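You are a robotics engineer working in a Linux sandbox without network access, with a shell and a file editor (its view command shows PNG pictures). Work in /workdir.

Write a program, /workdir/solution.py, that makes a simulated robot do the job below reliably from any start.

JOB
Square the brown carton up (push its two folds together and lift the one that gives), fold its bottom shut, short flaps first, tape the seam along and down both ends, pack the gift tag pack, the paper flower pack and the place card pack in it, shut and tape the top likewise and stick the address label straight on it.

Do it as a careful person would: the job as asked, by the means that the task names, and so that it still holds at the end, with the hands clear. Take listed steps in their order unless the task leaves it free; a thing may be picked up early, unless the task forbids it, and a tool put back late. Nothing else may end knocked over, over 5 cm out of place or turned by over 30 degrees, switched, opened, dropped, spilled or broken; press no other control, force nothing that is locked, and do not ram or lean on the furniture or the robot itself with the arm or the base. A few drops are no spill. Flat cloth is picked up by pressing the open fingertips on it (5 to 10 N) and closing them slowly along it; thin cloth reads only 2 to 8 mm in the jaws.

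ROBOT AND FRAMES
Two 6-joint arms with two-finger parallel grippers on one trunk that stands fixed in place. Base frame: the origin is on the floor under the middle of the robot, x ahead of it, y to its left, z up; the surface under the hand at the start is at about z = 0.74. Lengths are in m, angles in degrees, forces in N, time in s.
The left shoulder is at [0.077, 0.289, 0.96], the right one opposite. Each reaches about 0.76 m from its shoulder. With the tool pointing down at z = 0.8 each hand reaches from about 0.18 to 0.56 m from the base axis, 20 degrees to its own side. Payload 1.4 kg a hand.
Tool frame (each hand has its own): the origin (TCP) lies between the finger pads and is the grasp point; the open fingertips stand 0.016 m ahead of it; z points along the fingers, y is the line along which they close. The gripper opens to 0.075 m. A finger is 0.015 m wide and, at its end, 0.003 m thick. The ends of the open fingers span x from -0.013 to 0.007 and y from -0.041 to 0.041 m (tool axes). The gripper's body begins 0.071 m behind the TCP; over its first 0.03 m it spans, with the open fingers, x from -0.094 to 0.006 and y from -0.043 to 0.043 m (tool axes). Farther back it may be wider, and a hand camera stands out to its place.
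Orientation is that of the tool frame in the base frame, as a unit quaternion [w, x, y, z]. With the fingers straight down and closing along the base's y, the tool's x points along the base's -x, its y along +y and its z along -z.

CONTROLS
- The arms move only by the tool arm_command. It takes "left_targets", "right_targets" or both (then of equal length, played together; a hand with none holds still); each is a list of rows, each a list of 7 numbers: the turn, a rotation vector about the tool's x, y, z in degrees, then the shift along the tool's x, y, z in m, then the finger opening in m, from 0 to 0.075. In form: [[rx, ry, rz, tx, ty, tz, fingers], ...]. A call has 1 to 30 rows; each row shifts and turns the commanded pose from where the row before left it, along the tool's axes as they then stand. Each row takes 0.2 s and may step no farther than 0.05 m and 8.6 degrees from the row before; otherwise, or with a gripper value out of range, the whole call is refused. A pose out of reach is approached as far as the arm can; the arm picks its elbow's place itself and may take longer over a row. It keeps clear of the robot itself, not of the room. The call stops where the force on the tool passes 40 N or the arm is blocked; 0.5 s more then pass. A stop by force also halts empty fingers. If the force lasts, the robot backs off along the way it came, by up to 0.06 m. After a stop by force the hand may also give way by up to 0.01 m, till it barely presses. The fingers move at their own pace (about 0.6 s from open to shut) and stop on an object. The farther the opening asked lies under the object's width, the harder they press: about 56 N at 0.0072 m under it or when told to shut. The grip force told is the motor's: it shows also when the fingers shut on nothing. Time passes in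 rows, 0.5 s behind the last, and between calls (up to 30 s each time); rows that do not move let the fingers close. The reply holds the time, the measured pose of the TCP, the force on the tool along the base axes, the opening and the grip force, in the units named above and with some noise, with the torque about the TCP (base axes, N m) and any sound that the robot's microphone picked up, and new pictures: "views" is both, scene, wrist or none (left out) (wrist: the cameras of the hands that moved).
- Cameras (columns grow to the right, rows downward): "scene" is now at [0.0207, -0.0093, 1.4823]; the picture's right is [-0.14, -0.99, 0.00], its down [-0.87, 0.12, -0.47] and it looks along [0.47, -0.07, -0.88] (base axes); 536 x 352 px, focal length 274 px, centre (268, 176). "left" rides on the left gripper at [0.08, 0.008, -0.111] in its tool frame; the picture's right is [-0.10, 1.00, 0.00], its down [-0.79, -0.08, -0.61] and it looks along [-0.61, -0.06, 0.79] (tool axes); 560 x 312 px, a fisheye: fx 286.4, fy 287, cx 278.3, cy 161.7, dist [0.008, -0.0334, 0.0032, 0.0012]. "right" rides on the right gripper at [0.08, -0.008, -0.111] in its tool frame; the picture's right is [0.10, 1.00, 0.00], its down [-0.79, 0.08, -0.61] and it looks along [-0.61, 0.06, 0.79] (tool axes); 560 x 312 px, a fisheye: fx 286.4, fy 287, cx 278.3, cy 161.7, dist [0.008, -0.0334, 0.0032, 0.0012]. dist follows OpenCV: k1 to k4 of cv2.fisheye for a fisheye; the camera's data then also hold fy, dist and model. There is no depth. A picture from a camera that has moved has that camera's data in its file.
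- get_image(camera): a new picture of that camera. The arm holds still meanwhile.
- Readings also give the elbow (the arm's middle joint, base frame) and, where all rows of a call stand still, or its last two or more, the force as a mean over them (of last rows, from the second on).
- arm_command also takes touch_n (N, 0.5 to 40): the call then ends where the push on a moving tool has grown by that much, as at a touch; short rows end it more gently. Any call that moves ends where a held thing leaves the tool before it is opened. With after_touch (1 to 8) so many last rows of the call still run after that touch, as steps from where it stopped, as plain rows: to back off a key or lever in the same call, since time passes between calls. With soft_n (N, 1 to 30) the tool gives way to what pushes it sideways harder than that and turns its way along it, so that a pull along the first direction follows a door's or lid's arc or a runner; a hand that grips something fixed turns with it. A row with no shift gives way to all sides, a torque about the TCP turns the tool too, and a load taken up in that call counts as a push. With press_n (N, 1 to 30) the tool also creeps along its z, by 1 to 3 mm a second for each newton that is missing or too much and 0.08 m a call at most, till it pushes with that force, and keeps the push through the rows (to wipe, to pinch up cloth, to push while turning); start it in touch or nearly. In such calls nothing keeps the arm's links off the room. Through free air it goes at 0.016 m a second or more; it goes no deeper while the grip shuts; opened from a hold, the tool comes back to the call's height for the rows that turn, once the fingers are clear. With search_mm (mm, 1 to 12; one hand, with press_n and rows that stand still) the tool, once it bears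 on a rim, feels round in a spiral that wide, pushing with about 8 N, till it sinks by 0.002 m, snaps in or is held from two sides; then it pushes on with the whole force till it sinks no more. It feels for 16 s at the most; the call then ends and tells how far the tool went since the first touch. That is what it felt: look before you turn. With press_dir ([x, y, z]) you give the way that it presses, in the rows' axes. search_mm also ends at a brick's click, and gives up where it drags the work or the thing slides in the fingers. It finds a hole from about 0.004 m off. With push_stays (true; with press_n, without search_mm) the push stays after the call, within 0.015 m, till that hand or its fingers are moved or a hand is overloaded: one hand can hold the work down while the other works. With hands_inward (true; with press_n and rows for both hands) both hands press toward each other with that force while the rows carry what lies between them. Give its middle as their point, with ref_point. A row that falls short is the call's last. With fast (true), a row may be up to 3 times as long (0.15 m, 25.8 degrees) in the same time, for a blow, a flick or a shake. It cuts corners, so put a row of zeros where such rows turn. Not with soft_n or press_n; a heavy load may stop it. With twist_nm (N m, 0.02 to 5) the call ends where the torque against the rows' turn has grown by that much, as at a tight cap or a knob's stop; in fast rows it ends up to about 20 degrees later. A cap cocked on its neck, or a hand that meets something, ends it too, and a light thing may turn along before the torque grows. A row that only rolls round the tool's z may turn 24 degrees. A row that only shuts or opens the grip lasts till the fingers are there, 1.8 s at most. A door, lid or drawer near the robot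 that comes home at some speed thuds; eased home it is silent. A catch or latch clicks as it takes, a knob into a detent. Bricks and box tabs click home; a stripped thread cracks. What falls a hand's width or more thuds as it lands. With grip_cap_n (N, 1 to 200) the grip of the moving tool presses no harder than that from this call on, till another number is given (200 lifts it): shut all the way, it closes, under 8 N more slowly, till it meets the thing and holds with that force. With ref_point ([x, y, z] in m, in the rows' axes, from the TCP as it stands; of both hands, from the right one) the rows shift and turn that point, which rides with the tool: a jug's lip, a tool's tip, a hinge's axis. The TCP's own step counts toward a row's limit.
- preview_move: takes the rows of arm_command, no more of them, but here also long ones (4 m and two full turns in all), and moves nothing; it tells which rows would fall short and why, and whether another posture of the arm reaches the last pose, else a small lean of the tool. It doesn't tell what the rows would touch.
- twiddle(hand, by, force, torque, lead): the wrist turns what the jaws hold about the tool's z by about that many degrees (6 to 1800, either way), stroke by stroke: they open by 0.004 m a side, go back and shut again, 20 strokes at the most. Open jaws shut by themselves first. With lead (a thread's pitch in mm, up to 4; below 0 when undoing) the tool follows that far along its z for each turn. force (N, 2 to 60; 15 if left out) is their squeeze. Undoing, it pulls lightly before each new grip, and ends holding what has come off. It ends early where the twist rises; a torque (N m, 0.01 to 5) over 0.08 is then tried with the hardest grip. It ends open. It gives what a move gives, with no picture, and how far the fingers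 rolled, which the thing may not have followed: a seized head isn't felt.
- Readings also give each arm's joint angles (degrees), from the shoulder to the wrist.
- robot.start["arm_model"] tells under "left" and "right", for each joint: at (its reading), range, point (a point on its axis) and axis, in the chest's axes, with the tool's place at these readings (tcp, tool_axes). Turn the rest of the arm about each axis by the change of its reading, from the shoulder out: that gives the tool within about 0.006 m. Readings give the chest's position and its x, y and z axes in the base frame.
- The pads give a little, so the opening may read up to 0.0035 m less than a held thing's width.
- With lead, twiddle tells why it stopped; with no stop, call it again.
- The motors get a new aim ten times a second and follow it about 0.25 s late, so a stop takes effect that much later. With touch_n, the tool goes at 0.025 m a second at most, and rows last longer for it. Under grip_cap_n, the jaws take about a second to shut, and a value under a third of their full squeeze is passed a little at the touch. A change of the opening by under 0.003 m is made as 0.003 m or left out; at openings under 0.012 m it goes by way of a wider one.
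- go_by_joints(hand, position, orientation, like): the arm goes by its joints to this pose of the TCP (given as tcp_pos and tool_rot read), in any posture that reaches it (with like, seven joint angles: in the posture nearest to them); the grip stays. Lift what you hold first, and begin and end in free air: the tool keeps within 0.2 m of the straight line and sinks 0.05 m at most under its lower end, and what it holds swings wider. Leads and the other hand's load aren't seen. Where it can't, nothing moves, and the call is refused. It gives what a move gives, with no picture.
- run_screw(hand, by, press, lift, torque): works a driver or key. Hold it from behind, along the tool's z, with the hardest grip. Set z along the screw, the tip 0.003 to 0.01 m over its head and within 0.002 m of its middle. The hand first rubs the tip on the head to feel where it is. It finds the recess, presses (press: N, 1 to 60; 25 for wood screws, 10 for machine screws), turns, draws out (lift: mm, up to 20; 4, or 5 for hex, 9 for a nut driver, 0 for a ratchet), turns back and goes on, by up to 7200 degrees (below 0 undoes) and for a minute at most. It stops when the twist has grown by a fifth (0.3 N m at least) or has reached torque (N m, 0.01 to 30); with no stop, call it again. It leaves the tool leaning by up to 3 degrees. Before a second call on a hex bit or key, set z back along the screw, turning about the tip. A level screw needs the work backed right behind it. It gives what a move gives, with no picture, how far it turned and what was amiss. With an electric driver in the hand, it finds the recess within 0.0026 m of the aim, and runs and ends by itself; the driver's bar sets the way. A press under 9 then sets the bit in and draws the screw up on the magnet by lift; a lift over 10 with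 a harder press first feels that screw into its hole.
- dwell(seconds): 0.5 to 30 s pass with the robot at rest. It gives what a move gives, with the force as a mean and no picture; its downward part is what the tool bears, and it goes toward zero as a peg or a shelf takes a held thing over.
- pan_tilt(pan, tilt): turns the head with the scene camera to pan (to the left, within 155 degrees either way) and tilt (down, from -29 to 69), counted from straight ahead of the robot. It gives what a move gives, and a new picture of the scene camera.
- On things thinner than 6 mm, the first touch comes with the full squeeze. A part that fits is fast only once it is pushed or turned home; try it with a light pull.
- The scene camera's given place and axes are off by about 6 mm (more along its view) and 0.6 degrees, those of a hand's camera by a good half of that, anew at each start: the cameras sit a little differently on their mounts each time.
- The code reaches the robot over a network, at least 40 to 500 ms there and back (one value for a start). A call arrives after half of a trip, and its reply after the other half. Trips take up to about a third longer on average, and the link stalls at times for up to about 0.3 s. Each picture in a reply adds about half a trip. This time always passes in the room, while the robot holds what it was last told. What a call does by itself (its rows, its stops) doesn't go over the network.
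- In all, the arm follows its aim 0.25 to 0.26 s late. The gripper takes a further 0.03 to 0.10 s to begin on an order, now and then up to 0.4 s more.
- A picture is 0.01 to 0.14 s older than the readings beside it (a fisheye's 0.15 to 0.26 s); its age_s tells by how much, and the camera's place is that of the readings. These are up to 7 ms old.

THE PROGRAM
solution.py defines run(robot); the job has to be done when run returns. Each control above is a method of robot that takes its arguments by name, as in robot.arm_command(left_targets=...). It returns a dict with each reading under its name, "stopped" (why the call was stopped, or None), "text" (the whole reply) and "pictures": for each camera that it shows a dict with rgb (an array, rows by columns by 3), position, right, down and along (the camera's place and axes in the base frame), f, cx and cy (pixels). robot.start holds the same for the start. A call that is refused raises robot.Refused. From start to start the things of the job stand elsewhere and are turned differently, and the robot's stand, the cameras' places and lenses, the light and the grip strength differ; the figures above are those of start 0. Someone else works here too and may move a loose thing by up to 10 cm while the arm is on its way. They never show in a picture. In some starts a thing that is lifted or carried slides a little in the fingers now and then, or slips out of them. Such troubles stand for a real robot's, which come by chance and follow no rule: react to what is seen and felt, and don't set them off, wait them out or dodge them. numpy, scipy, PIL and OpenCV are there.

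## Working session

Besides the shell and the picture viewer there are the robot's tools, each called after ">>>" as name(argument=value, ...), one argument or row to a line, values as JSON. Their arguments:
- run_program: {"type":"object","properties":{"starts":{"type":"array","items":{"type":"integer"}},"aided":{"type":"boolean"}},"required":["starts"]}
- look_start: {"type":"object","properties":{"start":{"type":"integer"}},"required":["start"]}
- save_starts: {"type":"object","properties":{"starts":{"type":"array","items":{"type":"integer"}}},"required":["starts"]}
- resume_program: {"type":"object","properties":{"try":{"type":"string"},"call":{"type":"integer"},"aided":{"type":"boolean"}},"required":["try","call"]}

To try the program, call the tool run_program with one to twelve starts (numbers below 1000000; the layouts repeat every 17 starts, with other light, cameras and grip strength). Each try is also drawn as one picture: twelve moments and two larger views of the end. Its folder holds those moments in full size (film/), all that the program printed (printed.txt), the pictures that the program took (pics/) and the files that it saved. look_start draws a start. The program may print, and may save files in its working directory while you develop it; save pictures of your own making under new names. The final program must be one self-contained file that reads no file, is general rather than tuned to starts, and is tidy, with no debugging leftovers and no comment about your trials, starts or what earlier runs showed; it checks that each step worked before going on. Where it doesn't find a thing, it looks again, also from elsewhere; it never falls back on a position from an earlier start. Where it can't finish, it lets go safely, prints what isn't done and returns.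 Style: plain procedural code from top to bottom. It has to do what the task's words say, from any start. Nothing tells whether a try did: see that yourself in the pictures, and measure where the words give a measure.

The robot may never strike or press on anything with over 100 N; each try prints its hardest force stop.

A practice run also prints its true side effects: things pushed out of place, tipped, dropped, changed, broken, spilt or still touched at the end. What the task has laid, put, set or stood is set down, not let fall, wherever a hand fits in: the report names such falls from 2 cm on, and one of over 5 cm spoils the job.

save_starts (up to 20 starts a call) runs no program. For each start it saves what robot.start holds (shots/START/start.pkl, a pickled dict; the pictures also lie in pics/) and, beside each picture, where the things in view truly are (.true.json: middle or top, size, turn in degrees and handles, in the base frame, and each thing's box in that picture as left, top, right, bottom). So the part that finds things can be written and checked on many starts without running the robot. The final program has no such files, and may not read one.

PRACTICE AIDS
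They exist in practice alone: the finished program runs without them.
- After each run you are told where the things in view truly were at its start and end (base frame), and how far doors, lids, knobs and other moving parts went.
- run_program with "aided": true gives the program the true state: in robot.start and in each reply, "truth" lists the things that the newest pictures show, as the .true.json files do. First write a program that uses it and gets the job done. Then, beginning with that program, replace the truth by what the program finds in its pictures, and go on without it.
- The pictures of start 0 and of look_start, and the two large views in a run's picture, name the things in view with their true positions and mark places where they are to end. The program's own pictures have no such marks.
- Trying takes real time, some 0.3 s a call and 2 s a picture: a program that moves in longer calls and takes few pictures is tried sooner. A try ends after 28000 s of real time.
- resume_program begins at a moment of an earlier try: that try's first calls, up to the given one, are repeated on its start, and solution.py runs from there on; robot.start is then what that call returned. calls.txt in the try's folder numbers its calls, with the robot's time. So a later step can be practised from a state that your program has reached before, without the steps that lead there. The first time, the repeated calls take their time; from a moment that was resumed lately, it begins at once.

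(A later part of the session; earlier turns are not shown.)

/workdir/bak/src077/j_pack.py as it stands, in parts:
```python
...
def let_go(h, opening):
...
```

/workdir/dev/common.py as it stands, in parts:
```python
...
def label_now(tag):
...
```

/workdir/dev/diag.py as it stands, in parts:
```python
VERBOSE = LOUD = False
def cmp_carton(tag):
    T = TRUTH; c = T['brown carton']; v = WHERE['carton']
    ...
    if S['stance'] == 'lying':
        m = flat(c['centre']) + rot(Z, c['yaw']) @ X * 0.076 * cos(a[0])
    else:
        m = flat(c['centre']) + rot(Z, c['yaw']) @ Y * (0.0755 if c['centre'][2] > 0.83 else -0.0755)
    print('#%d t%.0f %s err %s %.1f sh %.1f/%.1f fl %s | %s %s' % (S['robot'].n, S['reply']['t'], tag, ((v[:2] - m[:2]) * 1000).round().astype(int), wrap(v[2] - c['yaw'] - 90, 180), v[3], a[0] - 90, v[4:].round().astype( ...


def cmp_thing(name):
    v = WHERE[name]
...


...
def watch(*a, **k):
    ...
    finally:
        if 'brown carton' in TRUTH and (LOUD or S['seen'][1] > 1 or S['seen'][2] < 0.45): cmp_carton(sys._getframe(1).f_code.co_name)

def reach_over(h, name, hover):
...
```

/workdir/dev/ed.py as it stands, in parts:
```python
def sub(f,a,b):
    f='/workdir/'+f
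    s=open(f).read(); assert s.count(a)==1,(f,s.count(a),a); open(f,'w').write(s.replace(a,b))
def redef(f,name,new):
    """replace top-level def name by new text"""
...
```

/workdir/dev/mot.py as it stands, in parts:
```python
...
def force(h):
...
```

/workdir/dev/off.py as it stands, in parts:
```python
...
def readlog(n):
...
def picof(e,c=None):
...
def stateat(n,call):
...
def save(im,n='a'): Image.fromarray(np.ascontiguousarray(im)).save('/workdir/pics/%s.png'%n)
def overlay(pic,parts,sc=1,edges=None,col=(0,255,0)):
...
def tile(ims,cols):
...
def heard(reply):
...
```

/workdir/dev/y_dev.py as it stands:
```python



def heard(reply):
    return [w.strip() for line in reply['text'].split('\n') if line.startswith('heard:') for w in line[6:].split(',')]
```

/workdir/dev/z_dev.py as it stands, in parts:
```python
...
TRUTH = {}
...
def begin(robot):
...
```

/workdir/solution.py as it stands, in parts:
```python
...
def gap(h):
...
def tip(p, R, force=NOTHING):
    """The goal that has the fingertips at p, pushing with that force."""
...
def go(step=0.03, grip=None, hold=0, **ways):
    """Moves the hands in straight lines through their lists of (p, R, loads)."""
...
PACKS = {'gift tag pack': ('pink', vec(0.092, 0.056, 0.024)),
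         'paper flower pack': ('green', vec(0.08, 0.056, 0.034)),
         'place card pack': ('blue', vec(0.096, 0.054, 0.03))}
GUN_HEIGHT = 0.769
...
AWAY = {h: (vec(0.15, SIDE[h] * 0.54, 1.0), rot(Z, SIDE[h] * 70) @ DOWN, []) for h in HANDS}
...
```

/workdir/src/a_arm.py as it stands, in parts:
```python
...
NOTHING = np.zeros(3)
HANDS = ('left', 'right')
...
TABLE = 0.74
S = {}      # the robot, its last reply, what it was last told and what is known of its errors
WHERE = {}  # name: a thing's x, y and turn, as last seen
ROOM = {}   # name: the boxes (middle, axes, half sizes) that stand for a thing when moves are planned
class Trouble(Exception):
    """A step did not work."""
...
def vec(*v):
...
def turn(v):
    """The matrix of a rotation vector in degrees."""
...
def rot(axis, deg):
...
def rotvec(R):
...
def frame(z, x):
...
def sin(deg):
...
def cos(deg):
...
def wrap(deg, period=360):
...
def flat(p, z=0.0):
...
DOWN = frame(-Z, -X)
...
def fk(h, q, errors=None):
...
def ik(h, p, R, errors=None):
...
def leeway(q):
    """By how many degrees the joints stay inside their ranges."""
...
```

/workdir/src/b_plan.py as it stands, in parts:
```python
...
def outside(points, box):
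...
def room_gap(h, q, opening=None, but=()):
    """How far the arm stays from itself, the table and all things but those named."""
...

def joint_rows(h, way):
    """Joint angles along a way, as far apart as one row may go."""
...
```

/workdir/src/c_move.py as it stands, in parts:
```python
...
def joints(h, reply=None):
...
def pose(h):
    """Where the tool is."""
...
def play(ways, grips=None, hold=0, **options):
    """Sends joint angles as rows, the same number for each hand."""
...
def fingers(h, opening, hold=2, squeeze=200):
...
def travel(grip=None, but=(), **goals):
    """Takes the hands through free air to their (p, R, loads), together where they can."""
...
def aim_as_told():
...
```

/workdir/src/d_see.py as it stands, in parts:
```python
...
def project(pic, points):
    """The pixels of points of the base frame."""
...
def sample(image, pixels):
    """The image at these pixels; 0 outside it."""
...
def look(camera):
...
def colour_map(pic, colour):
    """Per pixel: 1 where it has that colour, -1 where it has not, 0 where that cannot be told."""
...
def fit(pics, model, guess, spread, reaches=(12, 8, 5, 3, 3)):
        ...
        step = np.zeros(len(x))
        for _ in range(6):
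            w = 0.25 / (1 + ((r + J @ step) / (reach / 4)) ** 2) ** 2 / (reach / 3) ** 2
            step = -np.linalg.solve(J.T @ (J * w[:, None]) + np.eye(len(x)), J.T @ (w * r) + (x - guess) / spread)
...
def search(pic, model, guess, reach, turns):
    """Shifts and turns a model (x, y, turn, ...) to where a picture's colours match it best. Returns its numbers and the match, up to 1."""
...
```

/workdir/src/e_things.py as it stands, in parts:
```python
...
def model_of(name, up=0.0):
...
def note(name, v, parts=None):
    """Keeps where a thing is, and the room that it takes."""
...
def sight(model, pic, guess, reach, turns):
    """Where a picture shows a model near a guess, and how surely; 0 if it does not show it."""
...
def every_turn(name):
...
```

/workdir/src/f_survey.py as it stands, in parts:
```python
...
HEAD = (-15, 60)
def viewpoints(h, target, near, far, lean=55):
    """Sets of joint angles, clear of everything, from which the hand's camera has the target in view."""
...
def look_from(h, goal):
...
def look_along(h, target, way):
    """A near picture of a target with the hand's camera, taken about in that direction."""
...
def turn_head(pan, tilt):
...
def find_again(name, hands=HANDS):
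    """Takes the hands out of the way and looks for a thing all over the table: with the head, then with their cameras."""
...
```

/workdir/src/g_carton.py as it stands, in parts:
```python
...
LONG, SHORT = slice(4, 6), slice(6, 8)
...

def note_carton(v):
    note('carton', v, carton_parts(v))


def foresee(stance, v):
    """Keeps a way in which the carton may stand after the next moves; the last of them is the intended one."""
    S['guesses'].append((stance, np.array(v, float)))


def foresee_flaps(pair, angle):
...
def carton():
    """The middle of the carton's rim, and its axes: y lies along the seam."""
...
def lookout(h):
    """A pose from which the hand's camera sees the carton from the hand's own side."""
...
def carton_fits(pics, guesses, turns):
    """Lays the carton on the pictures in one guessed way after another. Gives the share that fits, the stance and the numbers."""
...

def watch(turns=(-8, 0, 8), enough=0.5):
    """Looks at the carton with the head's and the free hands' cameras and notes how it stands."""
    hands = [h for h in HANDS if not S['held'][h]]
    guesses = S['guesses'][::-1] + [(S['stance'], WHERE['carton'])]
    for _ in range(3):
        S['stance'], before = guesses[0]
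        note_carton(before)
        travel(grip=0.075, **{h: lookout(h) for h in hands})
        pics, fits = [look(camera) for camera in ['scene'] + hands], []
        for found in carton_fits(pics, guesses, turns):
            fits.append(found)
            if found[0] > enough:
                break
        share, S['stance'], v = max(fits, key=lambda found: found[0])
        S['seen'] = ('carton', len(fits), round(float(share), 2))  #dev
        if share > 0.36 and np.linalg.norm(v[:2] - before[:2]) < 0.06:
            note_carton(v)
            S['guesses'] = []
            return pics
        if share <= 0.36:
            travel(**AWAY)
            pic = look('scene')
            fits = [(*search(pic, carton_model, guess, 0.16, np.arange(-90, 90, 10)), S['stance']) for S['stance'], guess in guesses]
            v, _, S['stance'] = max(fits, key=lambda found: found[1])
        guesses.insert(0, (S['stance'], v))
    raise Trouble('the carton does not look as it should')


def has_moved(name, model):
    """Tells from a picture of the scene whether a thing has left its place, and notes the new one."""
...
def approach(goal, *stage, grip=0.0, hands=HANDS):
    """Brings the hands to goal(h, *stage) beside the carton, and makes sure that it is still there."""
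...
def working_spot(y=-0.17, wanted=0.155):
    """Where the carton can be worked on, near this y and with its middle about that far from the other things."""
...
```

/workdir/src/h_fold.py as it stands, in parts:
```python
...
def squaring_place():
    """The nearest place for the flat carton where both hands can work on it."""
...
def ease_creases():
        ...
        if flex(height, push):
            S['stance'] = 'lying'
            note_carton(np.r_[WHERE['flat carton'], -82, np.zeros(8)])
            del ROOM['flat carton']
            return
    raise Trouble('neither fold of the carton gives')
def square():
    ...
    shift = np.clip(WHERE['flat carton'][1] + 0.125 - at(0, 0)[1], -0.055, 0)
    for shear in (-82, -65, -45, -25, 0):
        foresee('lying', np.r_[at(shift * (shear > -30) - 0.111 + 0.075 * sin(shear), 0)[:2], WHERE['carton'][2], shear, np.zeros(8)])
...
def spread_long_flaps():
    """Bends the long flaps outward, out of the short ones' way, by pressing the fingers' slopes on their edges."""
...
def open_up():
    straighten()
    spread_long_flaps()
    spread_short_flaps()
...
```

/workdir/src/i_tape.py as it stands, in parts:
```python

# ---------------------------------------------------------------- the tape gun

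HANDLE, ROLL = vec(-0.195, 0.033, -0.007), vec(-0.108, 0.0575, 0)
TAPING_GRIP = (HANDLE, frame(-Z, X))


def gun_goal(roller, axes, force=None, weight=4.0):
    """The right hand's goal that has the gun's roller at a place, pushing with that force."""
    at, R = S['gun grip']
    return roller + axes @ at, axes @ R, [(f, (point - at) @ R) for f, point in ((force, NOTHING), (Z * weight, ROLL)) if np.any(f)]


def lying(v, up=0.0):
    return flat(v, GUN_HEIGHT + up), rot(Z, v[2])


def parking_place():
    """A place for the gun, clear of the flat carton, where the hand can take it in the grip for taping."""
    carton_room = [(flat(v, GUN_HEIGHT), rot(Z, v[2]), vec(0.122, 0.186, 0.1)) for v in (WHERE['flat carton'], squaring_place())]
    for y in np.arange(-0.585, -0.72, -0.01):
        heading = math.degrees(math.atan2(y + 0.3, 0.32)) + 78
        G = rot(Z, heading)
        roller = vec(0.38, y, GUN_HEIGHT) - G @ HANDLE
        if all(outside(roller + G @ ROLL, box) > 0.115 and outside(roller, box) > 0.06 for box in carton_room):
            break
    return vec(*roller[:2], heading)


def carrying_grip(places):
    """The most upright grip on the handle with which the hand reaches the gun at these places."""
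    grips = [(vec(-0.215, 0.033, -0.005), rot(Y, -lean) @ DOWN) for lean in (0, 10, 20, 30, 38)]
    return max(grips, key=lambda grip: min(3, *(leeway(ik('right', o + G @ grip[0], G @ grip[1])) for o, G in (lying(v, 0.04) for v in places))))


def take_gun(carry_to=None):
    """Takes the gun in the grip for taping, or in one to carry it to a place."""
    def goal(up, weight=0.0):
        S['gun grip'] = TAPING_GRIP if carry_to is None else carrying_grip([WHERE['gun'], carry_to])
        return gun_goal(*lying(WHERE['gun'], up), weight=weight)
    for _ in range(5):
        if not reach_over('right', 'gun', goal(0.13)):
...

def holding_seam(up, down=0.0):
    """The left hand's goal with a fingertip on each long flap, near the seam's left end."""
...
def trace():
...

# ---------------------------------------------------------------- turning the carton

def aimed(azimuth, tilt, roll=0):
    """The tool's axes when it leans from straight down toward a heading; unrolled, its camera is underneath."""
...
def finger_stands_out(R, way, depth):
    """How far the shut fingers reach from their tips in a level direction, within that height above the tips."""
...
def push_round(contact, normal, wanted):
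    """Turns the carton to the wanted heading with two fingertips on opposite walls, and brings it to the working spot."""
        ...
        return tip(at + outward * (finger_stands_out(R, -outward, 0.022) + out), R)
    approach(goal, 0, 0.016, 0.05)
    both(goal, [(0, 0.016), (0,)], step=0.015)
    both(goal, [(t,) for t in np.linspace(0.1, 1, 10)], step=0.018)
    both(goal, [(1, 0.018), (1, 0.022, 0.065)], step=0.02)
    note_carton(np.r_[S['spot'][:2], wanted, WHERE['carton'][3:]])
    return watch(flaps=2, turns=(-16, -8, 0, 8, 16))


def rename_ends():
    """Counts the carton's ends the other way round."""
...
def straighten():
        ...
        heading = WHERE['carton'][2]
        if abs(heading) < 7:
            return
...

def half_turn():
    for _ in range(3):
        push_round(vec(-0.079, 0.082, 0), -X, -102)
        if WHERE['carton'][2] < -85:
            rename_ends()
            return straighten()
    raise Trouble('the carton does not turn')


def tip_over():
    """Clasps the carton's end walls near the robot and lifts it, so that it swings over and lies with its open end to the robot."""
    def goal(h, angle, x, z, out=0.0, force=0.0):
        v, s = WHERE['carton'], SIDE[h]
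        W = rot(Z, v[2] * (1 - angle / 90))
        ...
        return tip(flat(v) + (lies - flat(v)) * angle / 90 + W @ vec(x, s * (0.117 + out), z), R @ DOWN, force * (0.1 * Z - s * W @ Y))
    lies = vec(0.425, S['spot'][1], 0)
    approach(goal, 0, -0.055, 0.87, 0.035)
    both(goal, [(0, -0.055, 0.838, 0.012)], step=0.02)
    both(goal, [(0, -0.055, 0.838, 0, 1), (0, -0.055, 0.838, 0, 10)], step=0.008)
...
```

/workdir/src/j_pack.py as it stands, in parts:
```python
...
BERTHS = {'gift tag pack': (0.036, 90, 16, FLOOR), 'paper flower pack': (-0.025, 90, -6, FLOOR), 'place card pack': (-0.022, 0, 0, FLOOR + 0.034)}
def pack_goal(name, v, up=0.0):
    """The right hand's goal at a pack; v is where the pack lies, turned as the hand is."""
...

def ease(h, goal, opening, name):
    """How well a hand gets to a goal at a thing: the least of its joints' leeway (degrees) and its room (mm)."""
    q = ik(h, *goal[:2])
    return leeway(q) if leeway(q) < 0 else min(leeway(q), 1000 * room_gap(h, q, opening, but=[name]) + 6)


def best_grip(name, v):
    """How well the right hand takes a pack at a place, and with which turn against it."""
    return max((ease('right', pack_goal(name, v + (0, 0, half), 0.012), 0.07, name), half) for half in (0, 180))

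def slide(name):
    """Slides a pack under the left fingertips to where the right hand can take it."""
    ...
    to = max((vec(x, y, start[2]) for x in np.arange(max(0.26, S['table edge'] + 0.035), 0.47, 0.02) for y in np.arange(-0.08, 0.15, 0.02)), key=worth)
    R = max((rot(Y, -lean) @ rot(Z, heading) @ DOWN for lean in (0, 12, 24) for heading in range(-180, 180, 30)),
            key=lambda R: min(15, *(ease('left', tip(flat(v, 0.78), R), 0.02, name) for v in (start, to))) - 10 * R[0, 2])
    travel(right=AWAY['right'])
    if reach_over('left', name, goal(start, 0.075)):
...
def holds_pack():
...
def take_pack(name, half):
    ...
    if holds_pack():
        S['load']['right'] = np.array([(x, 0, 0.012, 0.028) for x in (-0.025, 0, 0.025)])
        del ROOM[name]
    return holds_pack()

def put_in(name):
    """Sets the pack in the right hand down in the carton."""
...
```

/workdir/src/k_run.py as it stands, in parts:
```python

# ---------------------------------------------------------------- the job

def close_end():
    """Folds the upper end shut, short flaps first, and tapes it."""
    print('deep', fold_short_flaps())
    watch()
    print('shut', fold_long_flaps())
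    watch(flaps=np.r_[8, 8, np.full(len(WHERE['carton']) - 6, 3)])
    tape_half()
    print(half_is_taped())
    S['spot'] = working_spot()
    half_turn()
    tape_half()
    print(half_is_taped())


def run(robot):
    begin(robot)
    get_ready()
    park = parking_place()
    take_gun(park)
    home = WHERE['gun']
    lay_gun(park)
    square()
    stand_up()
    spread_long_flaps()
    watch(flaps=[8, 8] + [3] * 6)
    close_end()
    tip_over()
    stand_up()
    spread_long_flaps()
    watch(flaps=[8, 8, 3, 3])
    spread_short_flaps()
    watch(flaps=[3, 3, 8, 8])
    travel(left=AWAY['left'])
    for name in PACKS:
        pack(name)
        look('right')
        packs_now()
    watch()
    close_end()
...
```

```bash
cd /workdir; cat > /tmp/e3.py <<'EOF'
exec(open('/workdir/dev/ed.py').read())
f='src/g_carton.py'
redef(f,'foresee','''
def foresee(stance, v):
    """Keeps a way in which the carton may stand after the next moves; the last of them is the intended one."""
    S['guesses'] = [(stance, v)] + (S['guesses'] or [(S['stance'], WHERE['carton'])])
''')
redef(f,'watch','''
def watch(turns=(-8, 0, 8), enough=0.5):
    """Looks at the carton with the head's and the free hands' cameras and notes how it stands."""
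    hands = [h for h in HANDS if not S['held'][h]]
    for _ in range(3):
        guesses = S['guesses'] or [(S['stance'], WHERE['carton'])]
        S['stance'], expected = guesses[0]
        note_carton(expected)
        travel(grip=0.075, **{h: lookout(h) for h in hands})
        pics, fits = [look(camera) for camera in ['scene'] + hands], []
        for found in carton_fits(pics, guesses, turns):
            fits.append(found)
            if found[0] > enough:
                break
        share, S['stance'], v = max(fits, key=lambda found: found[0])
        S['seen'] = ('carton', len(fits), round(float(share), 2))  #dev
        note_carton(v)
        if share <= 0.36:
            travel(**AWAY)
            pic = look('scene')
            fits = [(*search(pic, carton_model, guess, 0.16, np.arange(-90, 90, 10)), S['stance']) for S['stance'], guess in guesses]
            v, _, S['stance'] = max(fits, key=lambda found: found[1])
            note_carton(v)
        elif np.linalg.norm(v[:2] - expected[:2]) < 0.06:
            S['guesses'] = []
            return pics
        S['guesses'] = [(S['stance'], v)] + guesses
    raise Trouble('the carton does not look as it should')
''')
f='src/h_fold.py'
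sub(f,"for shear in (-82, -65, -45, -25, 0):","for shear in (-65, -45, -25, 0):")
sub(f,"""    straighten()
    spread_long_flaps()""","""    straighten(20)
    spread_long_flaps()""")
sub(f,"""    straighten()
    if WHERE""","""    straighten(20)
    if WHERE""")

f='src/i_tape.py'
s=open('/workdir/'+f).read()
a=s.index("def holding_seam("); b=s.index("# ---------------------------------------------------------------- turning the carton")
head='''

# ---------------------------------------------------------------- the tape gun

# A grip is the tool's place and axes in the gun's frame, and how far it slants across the handle.
TAPING_GRIP = (HANDLE, frame(-Z, X), 0)
MOVING_GRIPS = [(vec(min(-0.215, lean / 1000 - 0.2), 0.033, 0.003 if slant else -0.005), rot(X, slant) @ rot(Y, -lean) @ rot(Z, flip) @ DOWN, slant)
                for slant in (0, -20, 20, -35, 35, -50)
                for lean, flip in ((0, 0), (10, 0), (20, 0), (30, 0), (38, 0), (15, 180), (0, 180), (-15, 180), (-30, 180), (-40, 180))]


def gun_goal(roller, axes, force=None, weight=4.0):
    """The right hand's goal that has the gun's roller at a place, pushing with that force."""
    at, R, _ = S['gun grip']
    return roller + axes @ at, axes @ R, [(f, (point - at) @ R) for f, point in ((force, NOTHING), (Z * weight, ROLL)) if np.any(f)]


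def lying(v, up=0.0):
    return flat(v, GUN_HEIGHT + up), rot(Z, v[2])


def at_handle(grip, v, back=0.0):
    """The right hand's goal at the handle of the lying gun, or that far before it."""
    (at, R, slant), (roller, G) = grip, lying(v)
    return roller + G @ (at + rot(X, slant) @ Z * back), G @ R, []


def roller():
    """Where the gun's roller is, and the gun's axes."""
    (p, R), (at, G, _) = pose('right'), S['gun grip']
    return p - R @ G.T @ at, R @ G.T


def swing_gun(to, axes):
    start, first = roller()
    v = rotvec(first.T @ axes)
    go(right=[gun_goal(start + (to - start) * t, first @ turn(v * t)) for t in np.linspace(0.1, 1, 10)], step=0.04)


def parking_place():
    """A place for the gun, clear of the flat carton, where the hand can take it in the grip for taping."""
    carton_room = [(flat(v, GUN_HEIGHT), rot(Z, v[2]), vec(0.122, 0.186, 0.1)) for v in (WHERE['flat carton'], squaring_place())]
    for y in np.arange(-0.585, -0.72, -0.01):
        heading = math.degrees(math.atan2(y + 0.3, 0.32)) + 78
        G = rot(Z, heading)
        place = vec(0.38, y, GUN_HEIGHT) - G @ HANDLE
        if all(outside(place + G @ ROLL, box) > 0.115 and outside(place, box) > 0.06 for box in carton_room):
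            break
    return vec(*place[:2], heading)


def moving_grip(to):
    """The most upright grip in which the hand gets to the gun, and with it to that place."""
    return max(MOVING_GRIPS, key=lambda grip: min(3, ease('right', at_handle(grip, WHERE['gun'], 0.01), 0.055) + 3,
                                                  *(leeway(ik('right', *at_handle(grip, v, 0.04)[:2])) for v in (WHERE['gun'], to))))


def take_gun(to=None):
    """Takes the gun up in the grip for taping, or takes hold of it to move it to a place."""
    for _ in range(4):
        grip = TAPING_GRIP if to is None else moving_grip(to)
        if leeway(ik('right', *at_handle(grip, WHERE['gun'])[:2])) < -6:
            raise Trouble('the tape gun is out of reach')
        if not reach_over('right', 'gun', at_handle(grip, WHERE['gun'], 0.13)):
            continue
        slants = grip[2] != 0
        go(right=[at_handle(grip, WHERE['gun'], back) for back in (0.05, 0)], step=0.025, grip=0.052 if slants else 0.06)
        fingers('right', 0.0, hold=4 if slants else 2, squeeze=8 if slants else 200)
        if 0.017 < gap('right') < (0.045 if slants else 0.027):
            S.setdefault('gun home', WHERE['gun'])
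            S['gun grip'], S['held']['right'] = grip, 'gun'
            del ROOM['gun']
            return None if slants else go(right=[gun_goal(*lying(WHERE['gun'], 0.04))], step=0.02)
        fingers('right', 0.06)
        go(right=[at_handle(grip, WHERE['gun'], 0.1)])
    raise Trouble('the tape gun cannot be gripped')


def lay_gun(v):
    """Carries the gun to a place and lays it down. In a slanting grip it is only dragged there."""
    grip = S['gun grip']
    if grip[2]:
        go(right=[at_handle(grip, v)], step=0.015)
    else:
        go(right=[gun_goal(*lying(v, 0.04))], step=0.035)
        go(right=[gun_goal(*lying(v, 0.008)), at_handle(grip, v)], step=0.014)
    let_go('right', 0.052 if grip[2] else 0.06)
    note('gun', v)
    go(right=[at_handle(grip, v, 0.09)])


def topple_gun(v):
    """Pushes the gun that stands on its roll over onto its flat side."""
    def goal(R, out, up=0.0):
        return tip(flat(v, TABLE + 0.092 + up) - way * (0.025 + finger_stands_out(R, way, 0.02) + out), R)
    way = -rot(Z, v[2]) @ Y
    R = max((aimed(azimuth, tilt, roll) for tilt in (20, 40, 55) for azimuth in range(-120, 31, 30) for roll in (0, 90, -90)),
            key=lambda R: min(12, ease('right', goal(R, 0.02), 0.0), leeway(ik('right', *goal(R, -0.055)[:2]))))
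    travel(grip=0.0, right=goal(R, 0.02, 0.05))
    go(right=[goal(R, 0.02), goal(R, -0.055), goal(R, -0.045, 0.07)], step=0.014)


def find_fallen_gun():
    for _ in range(4):
        travel(**AWAY)
        pic = turn_head(-40, 56)
        turn_head(*HEAD)
        (v, sure), name = max(((sight(model_of(name), pic, (0.52, -0.55, 0), 0.3, every_turn(name)), name) for name in ('gun', 'standing gun')),
                              key=lambda found: found[0][1])
        if not sure:
            return find_again('gun')
        ROOM.pop('standing gun', None)
        note(name, v)
        if name == 'gun':
            return
        topple_gun(v)
    raise Trouble('the tape gun does not lie flat')


def move_gun(to):
    if 'gun' not in ROOM:
        find_fallen_gun()
    for _ in range(4):
        if np.linalg.norm(WHERE['gun'][:2] - to[:2]) < 0.025 and abs(wrap(WHERE['gun'][2] - to[2])) < 10:
            return
        take_gun(to)
        lay_gun(to)
        find_again('gun', ['right'])
    raise Trouble('the tape gun does not get to its place')


def park_gun():
    S['parking'] = parking_place()
    move_gun(S['parking'])


def put_gun_back():
    move_gun(S.get('gun home', WHERE['gun']))


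# ---------------------------------------------------------------- taping

def holding_seam(up, down=0.0):
    """The left hand's goal with a fingertip on each long flap, near the seam's left end."""
    rim, W = carton()
    return tip(rim + W @ Y * 0.07 + Z * up, W @ rot(X, -48) @ rot(Z, -90) @ DOWN, -Z * down)


def backing(out=0.0, up=0.0, force=0.0):
    """The left hand's goal with its fingertips on the left end wall."""
    rim, W = carton()
    return tip(rim + W @ vec(0, 0.117 + out, up - 0.03), W @ rot(Y, -12) @ rot(X, -40) @ DOWN, -W @ Y * force)


def lay_strip():
    """Holds the long flaps shut and tapes the seam from beyond its middle to the right end and down that wall."""
    def roll(*stages, step=0.01, **other):
        go(right=[gun_goal(rim + W @ (drift + (0, y, z)), axes, W @ vec(0, *force)) for y, z, force in stages], step=step, **other)
        trace((roller()[0] - rim) @ W - drift * Z)  #dev
        return (roller()[0] - rim) @ W - drift * Z

    def steer(*stages, **options):
        drift[0] -= roll(*stages, **options)[0]
    approach(lambda h: holding_seam(0.08), grip=0.052, hands=['left'])
    go(left=[holding_seam(*w) for w in ((0.04, 2), (0.02, 8), (0.003, 13))], step=0.012)
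    rim, W = carton()
    axes, drift = frame(-W @ X, W @ vec(0, 0.105, -1)), np.zeros(3)
    top, end = 0.0155, -0.126
    take_gun()
    swing_gun(rim + W @ vec(0, -0.22, 0.055), axes)
    steer((-0.02, 0.05, (0, 0)), step=0.03)
    foresee_flaps(LONG, 90)
    for _ in range(3):
        z = roll((0, top - 0.016, (0, 0)))[2]
        drift[2] += z - top
        if z > top - 0.01:
            break
    steer((0, top, (0, -7)), (0.03, top, (0, -7)))
    steer((-0.04, top, (-1.5, -7)))
    steer((-0.1, top, (-1.5, -7)))
    go(left=[holding_seam(0.012), holding_seam(0.035), backing(0.02, 0.055), backing(0.014)], grip=0.0, step=0.025)
    roll((-0.112, top, (0, -6)), (-0.124, top - 0.006, (0, -2.5)), (-0.132, -0.008, (0, -0.5)), left=[backing()])
    for z, down in ((-0.016, 0), (-0.058, 1), (-0.008, -1)):
        roll((end, z, (7.5, -down)), left=[backing(force=7)], step=0.008)
    S['strips'][0] += 1
    roll((end - 0.012, -0.008, (0, 0)), (-0.23, 0.055, (0, 0)), left=[backing(0.004), backing(0.03, 0.06)], step=0.025)
    swing_gun(*lying(S['parking'], 0.045))
    lay_gun(S['parking'])


def tape_shows(pics, points, across):
    """Whether the pictures show tape at these points of the carton: they are warmer in colour than the card to their sides."""
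    rim, W = carton()
    more = []
    for pic in pics:
        pixels = project(pic, rim + (points[:, None] + np.outer((-0.046, -0.038, -0.006, 0.006, 0.038, 0.046), X)) @ W.T)
        warm, free = sample(pic['warm'], pixels), sample(pic['free'], pixels).min(1) > 0.99
        facing = (pic['at'] - rim - points @ W.T) @ W @ across > 0.06
        more.append(np.where(free & facing, warm[:, 2:4].mean(1) - np.median(warm[:, [0, 1, 4, 5]], axis=1), -1))
    print('tape', np.sort(np.max(more, 0) * 100).round().astype(int)[[0, 1, -1]], end=' ')  #dev
    return np.mean(np.max(more, 0) > 0.1) > 0.9


def half_is_taped():
    """Tape has to show on the top and on the end wall. Where the light hides it, three strips and flaps that stay shut will do."""
    pics = watch()
    if S['strips'][0] >= 3:
        return WHERE['carton'][LONG].min() > 75
    rim, W = carton()
    top, wall = np.outer(np.linspace(0.01, -0.105, 12), Y) + Z * 0.003, np.outer(np.linspace(-0.008, -0.04, 5), Z) - Y * 0.114
    if not (tape_shows(pics, top, Z) and tape_shows(pics, wall, -Y)):
        pics.append(look_along('right', rim + W @ wall[2], W @ vec(0, 0.9, -0.4)))
    return tape_shows(pics, top, Z) and tape_shows(pics, wall, -Y)


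def tape_right_half():
    move_gun(S['parking'])
    while not (S['strips'][0] and half_is_taped()):
        if S['strips'][0] > 3:
            raise Trouble('the tape does not stick')
        straighten()
        lay_strip()


'''
open('/workdir/'+f,'w').write(head+s[b:])
sub(f,"""    approach(goal, 0, 0.016, 0.05)
""","""    approach(goal, 0, 0.016, 0.05)
    for t in (0.33, 0.67, 1):
        v = WHERE['carton']
        foresee(S['stance'], np.r_[v[:2] + (S['spot'][:2] - v[:2]) * t, v[2] + wrap(wanted - v[2]) * t, v[3:]])
""")
sub(f,"""    note_carton(np.r_[S['spot'][:2], wanted, WHERE['carton'][3:]])
    return watch(flaps=2, turns=(-16, -8, 0, 8, 16))
""","""    watch(turns=(-16, -8, 0, 8, 16))
""")
sub(f,"""    note_carton(v)


def straighten():""","""    note_carton(v)
    S['strips'].reverse()


def straighten(within=7):""")
sub(f,"if abs(heading) < 7:","if abs(heading) < within:")
redef(f,'half_turn','''
def half_turn():
    """Turns the taped half of the seam to the left."""
    S['spot'] = working_spot()
    for _ in range(4):
        if not S['strips'][0]:
            return straighten()
        if WHERE['carton'][2] < -85:
            rename_ends()
        else:
            push_round(vec(-0.079, 0.082, 0), -X, -102)
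    raise Trouble('the carton does not turn')
''')
sub(f,"""    lies = vec(0.425, S['spot'][1], 0)
    approach(goal, 0, -0.055, 0.87, 0.035)
""","""    if S['stance'] != 'on its flaps':
        return
    straighten()
    lies = vec(0.425, S['spot'][1], 0)
    approach(goal, 0, -0.055, 0.87, 0.035)
    for stance in ('upright', 'lying'):
        foresee(stance, np.r_[lies[:2], np.zeros(6)])
""")
sub(f,"""    S['stance'] = 'lying'
    note_carton(np.r_[lies[:2], 0, -WHERE['carton'][3], np.zeros(4)])
    watch(flaps=5)
""","""    watch()
    if S['stance'] == 'on its flaps':
        raise Trouble('the carton does not tip over')
""")
EOF
python3 /tmp/e3.py; cat > /tmp/e4.py <<'EOF'
exec(open('/workdir/dev/ed.py').read())
f='src/j_pack.py'
sub(f,'''def ease(h, goal, opening, name):
    """How well a hand gets to a goal at a thing: the least of its joints' leeway (degrees) and its room (mm)."""
    q = ik(h, *goal[:2])
    return leeway(q) if leeway(q) < 0 else min(leeway(q), 1000 * room_gap(h, q, opening, but=[name]) + 6)


''','')
sub('src/b_plan.py','''def joint_rows(''','''def ease(h, goal, opening, but=()):
    """How well a hand gets to a goal: the least of its joints' leeway (degrees) and its room (mm)."""
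    q = ik(h, *goal[:2])
    return leeway(q) if leeway(q) < 0 else min(leeway(q), 1000 * room_gap(h, q, opening, but) + 6)


def joint_rows(''')
sub(f,"0.012), 0.07, name), half)","0.012), 0.07, [name]), half)")
sub(f,"""    R = max((rot(Y, -lean) @ rot(Z, heading) @ DOWN for lean in (0, 12, 24) for heading in range(-180, 180, 30)),
            key=lambda R: min(15, *(ease('left', tip(flat(v, 0.78), R), 0.02, name) for v in (start, to))) - 10 * R[0, 2])
""","""    R = max((rot(X, -aside) @ rot(Y, -lean) @ rot(Z, heading) @ DOWN for aside in (0, 18, 35) for lean in (0, 12, 24) for heading in range(-180, 180, 30)),
            key=lambda R: min(15, *(ease('left', tip(flat(v, 0.78), R), 0.02, [name]) for v in (start, to))) - 10 * R[0, 2] + 15 * R[1, 2])
""")
sub(f,"""        S['load']['right'] = np.array([(x, 0, 0.012, 0.028) for x in (-0.025, 0, 0.025)])
""","""        S['held']['right'] = name
""")
s=open('/workdir/'+f).read()
s=s[:s.index('def put_in(')]+'''def set_back(name):
    """Sets the pack in the right hand down where it was taken from."""
    v = WHERE[name] + (0, 0, best_grip(name, WHERE[name])[1])
    travel(right=pack_goal(name, v, 0.05))
    go(right=[pack_goal(name, v, 0.01), pack_goal(name, v)], step=0.014)
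    let_go('right', 0.072)
    note(name, WHERE[name])
    go(right=[pack_goal(name, v, 0.08)])


def in_berth(name, up, part=1.0, lean=1.0):
    """The right hand's goal at a pack's place in the carton, or with a part of its way from the middle and of its lean."""
    (rim, W), (x, heading, angle, level) = carton(), BERTHS[name]
    z = TABLE + level + (PACKS[name][1][2] - 0.003) * cos(angle * lean) + 0.028 * sin(abs(angle * lean)) + up
    return flat(rim + W @ X * x * (part if heading else 1), z), W @ rot(Y, -angle * lean) @ rot(Z, -heading) @ DOWN, []


def over_carton(name):
    (rim, W), (x, heading, _, _) = carton(), BERTHS[name]
    return flat(rim + W @ X * (0 if heading else x), TABLE + 0.173 + PACKS[name][1][2]), W @ rot(Y, -15) @ rot(Z, -heading) @ DOWN, []


def put_in(name):
    """Sets the pack in the right hand down in the carton."""
    level = BERTHS[name][3]
    travel(right=over_carton(name))
    go(right=[in_berth(name, 0.075 - level, 0.3, 0.7), in_berth(name, 0.012)], step=0.025)
    go(right=[in_berth(name, 0)], step=0.008)
    let_go('right', 0.066)
    p, R, _ = in_berth(name, 0)
    go(right=[(p - 0.031 * R[:, 2], R, []), in_berth(name, 0.08 - level, 0.3, 0.7), over_carton(name)], step=0.025)


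def lies_in_carton(name):
    """Looks into the carton for a pack, with the right hand's camera and then with the head's."""
    (rim, W), (x, heading, _, level) = carton(), BERTHS[name]
    guess = np.r_[(rim + W @ X * x)[:2], WHERE['carton'][2] + 90 * (heading != 0)]
    for camera in ('right', 'scene'):
        if camera == 'scene':
            travel(**AWAY)
        v, sure = sight(model_of(name, level), look_from('right', over_carton(name)) if camera == 'right' else look('scene'), guess, 0.07, range(-90, 90, 15))
        print('in', name[:4], camera[0], ((flat(v) - flat(rim)) @ W * 1000).round()[:2], round(v[2] - guess[2]), S['seen'][1:], end=' ')  #dev
        if sure and outside(flat(v, 0.79), ROOM['carton'][0]) < 0:
            return True
    return False


def pack(name):
    if name not in ROOM:
        if lies_in_carton(name):
            return
        find_again(name)
    for _ in range(7):
        well, half = best_grip(name, WHERE[name])
        if well < 2:
            slide(name)
        elif take_pack(name, half):
            put_in(name)
            if not lies_in_carton(name):
                raise Trouble('the %s does not show in the carton' % name)
            return
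    raise Trouble('the %s cannot be taken' % name)


# ---------------------------------------------------------------- the label

def pinching(heading, slope):
    """The left hand's axes when it holds the label by one end, and that points toward a heading."""
    return rot(Z, heading) @ rot(Y, slope) @ rot(Z, S['skew']) @ frame(X, Y)


def at_feeder(back, up=0.0):
    v = WHERE['feeder']
    return tip(flat(v, 0.815 + up) - rot(Z, v[2]) @ X * (0.068 + back), pinching(v[2], 30))


def white_share(pics, middle, axes, half):
    """How much of a level patch the pictures show white."""
    points = middle + (np.stack(np.meshgrid(*[np.linspace(-1, 1, 9)] * 2, [0]), -1).reshape(-1, 3) * (*half, 0)) @ axes.T
    return max(np.mean(sample(colour_map(pic, 'white'), project(pic, points)) > 0) for pic in pics)


def take_label():
    for _ in range(4):
        for S['skew'] in (0, -10, -20, -30):
            if leeway(ik('left', *at_feeder(0)[:2])) > 12:
                break
        views = viewpoints('left', flat(WHERE['feeder'], 0.81), 0.2, 0.28, 40)
        view = views[np.linalg.norm(views - ik('left', *at_feeder(0.05, 0.03)[:2]), axis=1).argmin()]
        if reach_over('left', 'feeder', (*fk('left', view), [])):
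            travel(grip=0.03, left=at_feeder(0.052, 0.03))
            go(left=[at_feeder(0)], step=0.015)
            fingers('left', 0.0)
            S['held']['left'] = 'label'
            go(left=[at_feeder(0.02, 0.01), at_feeder(0.05, 0.04)], step=0.01)
            go(left=[at_feeder(0.06, 0.09)], step=0.02)
            return
    raise Trouble('the label cannot be taken')


def label_back():
    travel(left=at_feeder(0.03, 0.05))
    go(left=[at_feeder(0, 0.02), at_feeder(0, 0.003)], step=0.01)
    let_go('left', 0.02)
    go(left=[at_feeder(0.052, 0.03)], step=0.015)


def label_shows():
    pics = watch()
    rim, W = carton()
    print('label %.2f' % white_share(pics, rim + W @ vec(-0.031, 0, 0.003), W, (0.022, 0.04)), end=' ')  #dev
    return white_share(pics, rim + W @ vec(-0.031, 0, 0.003), W, (0.022, 0.04)) > 0.4


def stick_label():
    """Lays the label on the near half of the top, its free end first, and presses it on."""
    def holder(y, up):
        rim, W = carton()
        return tip(rim + W @ vec(-0.031, y, 0.004 + up), pinching(WHERE['carton'][2] - 90, 20))

    def presser(y, up, down=0.0):
        rim, W = carton()
        return tip(rim + W @ vec(-0.031, y, 0.004 + up), W @ rot(X, 8) @ rot(Z, -90) @ DOWN, -Z * down)

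    def dabs(*places):
        go(right=[goal for y in places for goal in (presser(y, 0.008), presser(y, 0, 1), presser(y, 0, 6), presser(y, 0.008))], step=0.012)
    if not S['held']['left'] and not label_shows():
        take_label()
    approach(lambda h: presser(-0.1, 0.05), grip=0.036, hands=['right'])
    laying = S['held']['left']
    if laying:
        travel(left=holder(0.03, 0.075))
        feeder = rot(Z, WHERE['feeder'][2])
        if white_share([look('scene')], flat(WHERE['feeder'], 0.815) - feeder @ X * 0.022, feeder, (0.025, 0.02)) > 0.4:
            let_go('left', 0.03)
            raise Trouble('the label has stayed on the feeder')
        go(left=[holder(0.03, 0.032), holder(0.0335, 0.016), holder(0.035, 0.006)], step=0.008)
    go(right=[presser(-0.04, 0.025)], step=0.02)
    S['held']['left'] = None
    dabs(-0.04, -0.02)
    go(right=[presser(0, 0.008), presser(0, 0, 1), presser(0, 0, 6)], step=0.012)
    if laying:
        fingers('left', 0.012)
        go(left=[holder(0.065, 0.006), holder(0.1, 0.03), holder(0.17, 0.06)], step=0.01)
    go(right=[presser(0, 0.008)], step=0.012)
    dabs(0.02, 0.04)
    go(right=[presser(0.02, 0.06)], step=0.02)
    if not label_shows():
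        raise Trouble('the label does not show on the carton')
'''
open('/workdir/'+f,'w').write(s)
open('/workdir/src/k_run.py','w').write('''

# ---------------------------------------------------------------- the job

TAPING = [('taping one half of the %s', tape_right_half), ('turning the carton round for the %s', half_turn),
          ('taping the other half of the %s', tape_right_half)]
JOB = [('finding the things', calibrate),
       ('finding the packs', find_packs),
       ('laying the tape gun ready', park_gun),
       ('easing the creases', ease_creases),
       ('squaring the carton', square),
       ('standing it bottom up', stand_up),
       ('folding the bottom shut', fold_shut),
       *((words % 'bottom', step) for words, step in TAPING),
       ('tipping the carton over', tip_over),
       ('standing it on its bottom', stand_up),
       ('spreading the top flaps', open_up),
       *(('packing the ' + name, pack, name) for name in PACKS),
       ('looking the packed carton over', watch),
       ('folding the top shut', fold_shut),
       *((words % 'top', step) for words, step in TAPING),
       ('sticking the label on', stick_label),
       ('putting the tape gun back', put_gun_back)]


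def clear_hands():
    """After a trouble: draws the hands back from whatever they are near, and sets down what the right one still holds."""
    aim_as_told()
    if S['held']['right'] == 'gun' and gap('right') < 0.015:
        ROOM['standing gun'] = [(flat(roller()[0], TABLE) + vec(0.05, -0.15, 0), np.eye(3), vec(0.2, 0.2, 0.09))]
    if gap('right') < 0.015:
        S['held']['right'] = None
    for h in HANDS:
        if not S['held'][h]:
            fingers(h, max(S['grip'][h], 0.015))
        p, R = pose(h)
        if S['held'][h] != 'gun' and room_gap(h, joints(h)) < 0.03:
            go(**{h: [(p - R[:, 2] * 0.04 + Z * 0.04, R, [])]}, step=0.015)
    if S['held']['right'] == 'gun':
        at, axes = roller()
        if axes[2, 2] < 0.7:
            go(right=[gun_goal(at + vec(0, -0.01, 0.06), axes), gun_goal(vec(at[0], min(at[1], S['parking'][1] + 0.04), at[2] + 0.06), axes)], step=0.02)
            swing_gun(*lying(S['parking'], 0.045))
        lay_gun(S['parking'])
    elif S['held']['right']:
        set_back(S['held']['right'])


def insist(words, step, *arguments):
    """Does a step. After a trouble it finds out how things stand and takes the step up again. Tells whether it worked."""
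    for S['attempt'] in range(4):
        try:
            if S['attempt']:
                clear_hands()
                if 'carton' in WHERE:
                    watch(turns=(-30, -15, 0, 15, 30), enough=0.7)
            step(*arguments)
            done(words)  #dev
            return True
        except Trouble as trouble:
            print('Trouble in %s: %s' % (words, trouble))
            troubled()  #dev
    return False


def withdraw():
    clear_hands()
    if S['held']['left']:
        label_back()
    travel(grip=0.075, **AWAY)


def run(robot):
    begin(robot)
    left = list(JOB)
    while left and insist(*left[0]):
        left.pop(0)
    WHERE.pop('carton', None)
    if len(left) > 1 and 'gun home' in S and insist('putting the tape gun back', lambda: (clear_hands(), put_gun_back())):
        left.pop()
    insist('taking the hands away', withdraw)
    print('Not done: ' + '; '.join(step[0] for step in left) if left else 'The job is done.')
''')
EOF
python3 /tmp/e4.py; grep -n "locate(" src/*.py | grep "\["; grep -n "S\['load'\]\|note_flaps\|flaps=" src/*.py dev/y_dev.py dev/common.py dev/diag.py dev/z_dev.py
```

```text
src/f_survey.py:123:    locate('flat carton', turn_head(*HEAD), USUAL_AREA['flat carton'], 0.35, every_turn('flat carton'))
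src/f_survey.py:144:    if not locate('flat carton', pics[-1], before, 0.12, (-8, 0, 8)) or np.any(np.abs(WHERE['flat carton'] - before) > (0.004, 0.004, 1.5)):
src/h_fold.py:13:    if not locate('flat carton', look('scene'), WHERE['flat carton'], 0.13, np.arange(-36, 37, 6)):
```

```bash
cd /workdir; cat > /tmp/s1.py <<'EOF'
exec(open('/workdir/dev/off.py').read())
for r in sorted(glob.glob('/workdir/runs/07[67]*')):
    L=readlog(os.path.basename(r))
    for i,e in enumerate(L):
        if e['reply'].get('stopped') and e['name']=='arm_command':
            print(r[-11:],e['n'],[t for t in e['tags'] if t.split(':')[0] not in ('call','play','go','both')][:2],e['reply']['stopped'],e['reply']['right_finger_gap'],e['reply']['right_gripper_force'],heard(e['reply']))
EOF
python3 /tmp/s1.py
```

```text
/076_start0 344 ['swing_gun:1228', 'tape_half:1264'] stopped in row 9 (right hand): the held thing left the tool; the commanded pose is now the measured one 0.0 43.3 []
077_start35 162 ['travel:366', 'run:1724'] stopped in row 11 (right hand): the held thing left the tool; the commanded pose is now the measured one 0.026 0.2 []
077_start36 90 ['swing_gun:1228', 'run:1696'] stopped in row 12 (right hand): the held thing left the tool; the commanded pose is now the measured one 0.0 44.1 []
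```

```bash
cd /workdir; cat > /tmp/e5.py <<'EOF'
exec(open('/workdir/dev/ed.py').read())
f='src/i_tape.py'
sub(f,"""            return None if slants else go(right=[gun_goal(*lying(WHERE['gun'], 0.04))], step=0.02)
""","""            if not slants:
                go(right=[gun_goal(*lying(WHERE['gun'], 0.04))], step=0.02)
            return
""")
sub(f,"""    for _ in range(4):
        if not S['strips'][0]:""","""    for _ in range(6):
        if not S['strips'][0]:""")
f='src/j_pack.py'
sub(f,"""    let_go('right', 0.066)
""","""    print('set %.0f' % (1000 * (pose('right')[0] - in_berth(name, 0)[0])[2]), end=' ')  #dev
    if not holds_pack():
        raise Trouble('the %s has left the fingers' % name)
    del WHERE[name]
    let_go('right', 0.066)
""")
redef(f,'lies_in_carton','''
def in_carton(v):
    return outside(flat(v, 0.79), ROOM['carton'][0]) < 0


def find_slipped(name):
    """Looks for a pack that has left the fingers: in the carton, where it may stay, and then on the table."""
    v, sure = sight(model_of(name, BERTHS[name][3]), look_from('right', over_carton(name)), WHERE['carton'][:3], 0.08, every_turn(name))
    if not (sure and in_carton(v)):
        find_again(name)
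        v = WHERE[name]
    if in_carton(v):
        del WHERE[name]
        ROOM.pop(name, None)
''')
redef(f,'pack','''
def pack(name):
    if name in WHERE and name not in ROOM:
        find_slipped(name)
    for _ in range(8):
        if name not in WHERE:
            return
        well, half = best_grip(name, WHERE[name])
        if well < 2:
            slide(name)
        elif take_pack(name, half):
            put_in(name)
            packed(name)  #dev
    raise Trouble('the %s cannot be taken' % name)
''')
f='src/k_run.py'
sub(f,"""    aim_as_told()
    if S['held']['right'] == 'gun' and gap('right') < 0.015:
        ROOM['standing gun'] = [(flat(roller()[0], TABLE) + vec(0.05, -0.15, 0), np.eye(3), vec(0.2, 0.2, 0.09))]
    if gap('right') < 0.015:
        S['held']['right'] = None
""","""    aim_as_told()
    play({'right': S['told']['right'][None]}, hold=7)
    if gap('right') < 0.015:
        if S['held']['right'] == 'gun':
            ROOM['standing gun'] = [(flat(pose('right')[0], TABLE) + X * 0.1, np.eye(3), vec(0.2, 0.2, 0.09))]
        S['held']['right'] = None
""")
redef(f,'run','''
def run(robot):
    begin(robot)
    steps = list(JOB)
    while steps and insist(*steps[0]):
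        steps.pop(0)
    WHERE.pop('carton', None)
    insist('taking the hands away', withdraw)
    print('Not done: ' + '; '.join(step[0] for step in steps) + '.' if steps else 'The job is done.')
''')
f='dev/common.py'
redef(f,'trace','''
def trace(at):
    if LOUD: print(*(at * 1000).round().astype(int), ''.join(w[0] for w in S['sounds']), end='|')


def done(words):
    odd = sorted({w for w in S['sounds'] if w not in ('rip', 'snap', 'nothing')})
    S['sounds'].clear()
    print('#%d t%.0f %s %s' % (S['robot'].n, S['reply']['t'], words[:14], odd or ''), end=' ')
    if 'carton' in WHERE and 'brown carton' in TRUTH: cmp_carton('')
    else: print()
    if 'label' in words and TRUTH: label_now('')


def troubled():
    import sys, traceback
    print('   at #%d t%.0f' % (S['robot'].n, S['reply']['t']), [(f.name, f.lineno) for f in traceback.extract_tb(sys.exc_info()[2]) if f.name not in ('insist', 'go', 'play', 'call', 'both')][:4])


def packed(name):
    v, sure = sight(model_of(name, BERTHS[name][3]), look('right'), WHERE['carton'][:3], 0.08, every_turn(name))
    rim, W = carton()
    print('seen', ((flat(v) - flat(rim)) @ W * 1000).round()[:2], round(v[2]), S['seen'][1:], end=' ')
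    if name in TRUTH:
        t = TRUTH[name]; print(((vec(*t['centre']) - flat(rim, TABLE)) @ W * 1000).round().astype(int).tolist(), t['yaw'], t['tilt'], end=' ')
''')
s=open('/workdir/dev/diag.py').read()
a=s.index("    print('#%d t%.0f %s err"); b=s.index("def cmp_thing")
s=s[:a]+"""    print(tag, ((v[:2] - m[:2]) * 1000).round().astype(int), '%.0f sh%.0f' % (wrap(v[2] - c['yaw'] - 90, 180), a[0] - 90), (v[:3] * (100, 100, 1)).round().astype(int), *([v[4:].round().astype(int), fl] if VERBOSE else []))


"""+s[b:]
s=s.replace("""        m = flat(c['centre']) + rot(Z, c['yaw']) @ X * 0.076 * cos(a[0])
    else:
        m = flat(c['centre']) + rot(Z, c['yaw']) @ Y * (0.0755 if c['centre'][2] > 0.83 else -0.0755)""","""        m = flat(c['centre']) + rot(Z, c['yaw']) @ X * 0.076 * cos(a[0]) * (len(v) > 8)
    else:
        m = flat(c['centre']) + rot(Z, c['yaw']) @ vec(0.076 * cos(a[0]), 0.077 if c['centre'][2] > 0.83 else -0.077, 0)""")
s=s.replace("if 'brown carton' in TRUTH and (LOUD or S['seen'][1] > 1 or S['seen'][2] < 0.45): cmp_carton(sys._getframe(1).f_code.co_name)","if 'brown carton' in TRUTH and (LOUD or S['seen'][1] > 4 or S['seen'][2] < 0.42): cmp_carton('#%d %s %s' % (S['robot'].n, sys._getframe(1).f_code.co_name, S['seen'][1:]))")
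open('/workdir/dev/diag.py','w').write(s)
EOF
python3 /tmp/e5.py; cat > /tmp/t1.py <<'EOF'
exec(open('/workdir/dev/off.py').read())
# fallen gun, both models
ims=[]
for r in sorted(glob.glob('/workdir/runs/077*')):
    r=os.path.basename(r); L=readlog(r)
    E=[e for e in L if 'scene' in e['pics'] and any(t.startswith('landed') for t in e['tags'])]
    if not E: continue
    e=E[0]; T=stateat(r,e['n']); pic=picof(e); out=[]
    for name in ('gun','standing gun'):
        v,sure=sight(model_of(name),pic,(0.52,-0.55,0),0.3,every_turn(name)); out.append((sure,name,v,S['seen'][1:]))
    t=T['blue tape gun']; print(r,t['centre'],t['yaw'],t['tilt'],[(n[0],v.round(3),s) for _,n,v,s in out])
    _,name,v,_=max(out,key=lambda o:o[0]); ims.append(overlay(pic,model_of(name)(v),3)[100:600,950:1500])
save(tile(ims,4))
EOF
python3 /tmp/t1.py
```

```text
077_start0 [0.491, -0.621, 0.769] 60.0 0 [('g', array([ 0.607, -0.52 , 61.636]), (0.63, np.float64(0.48))), ('s', array([  0.431,  -0.489, 127.095]), (0.51, np.float64(0.29)))]
077_start35 [0.566, -0.504, 0.769] 86.0 0 [('g', array([ 0.613, -0.357, 90.454]), (0.63, np.float64(0.57))), ('s', array([  0.483,  -0.377, 132.358]), (0.5, np.float64(0.25)))]
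077_start36 [0.517, -0.626, 0.769] 112.0 0 [('g', array([  0.507,  -0.469, 110.089]), (0.47, np.float64(0.36))), ('s', array([  0.445,  -0.487, 117.575]), (0.5, np.float64(0.3)))]
077_start38 [0.595, -0.658, 0.769] 91.0 0 [('g', array([ 0.649, -0.509, 88.6  ]), (0.55, np.float64(0.44))), ('s', array([  0.532,  -0.52 , 118.367]), (0.51, np.float64(0.25)))]
077_start39 [0.504, -0.693, 0.769] 84.0 0 [('g', array([ 0.549, -0.543, 89.858]), (0.59, np.float64(0.36))), ('s', array([  0.452,  -0.541, 116.182]), (0.52, np.float64(0.35)))]
077_start40 [0.469, -0.695, 0.789] 96.0 90 [('g', array([ 0.557, -0.577, 81.492]), (0.35, np.float64(0.3))), ('s', array([ 0.467, -0.649, 96.821]), (0.54, np.float64(0.2)))]
077_start41 [0.524, -0.649, 0.769] 101.0 0 [('g', array([  0.529,  -0.492, 104.546]), (0.56, np.float64(0.33))), ('s', array([  0.451,  -0.51 , 120.74 ]), (0.52, np.float64(0.35)))]
```

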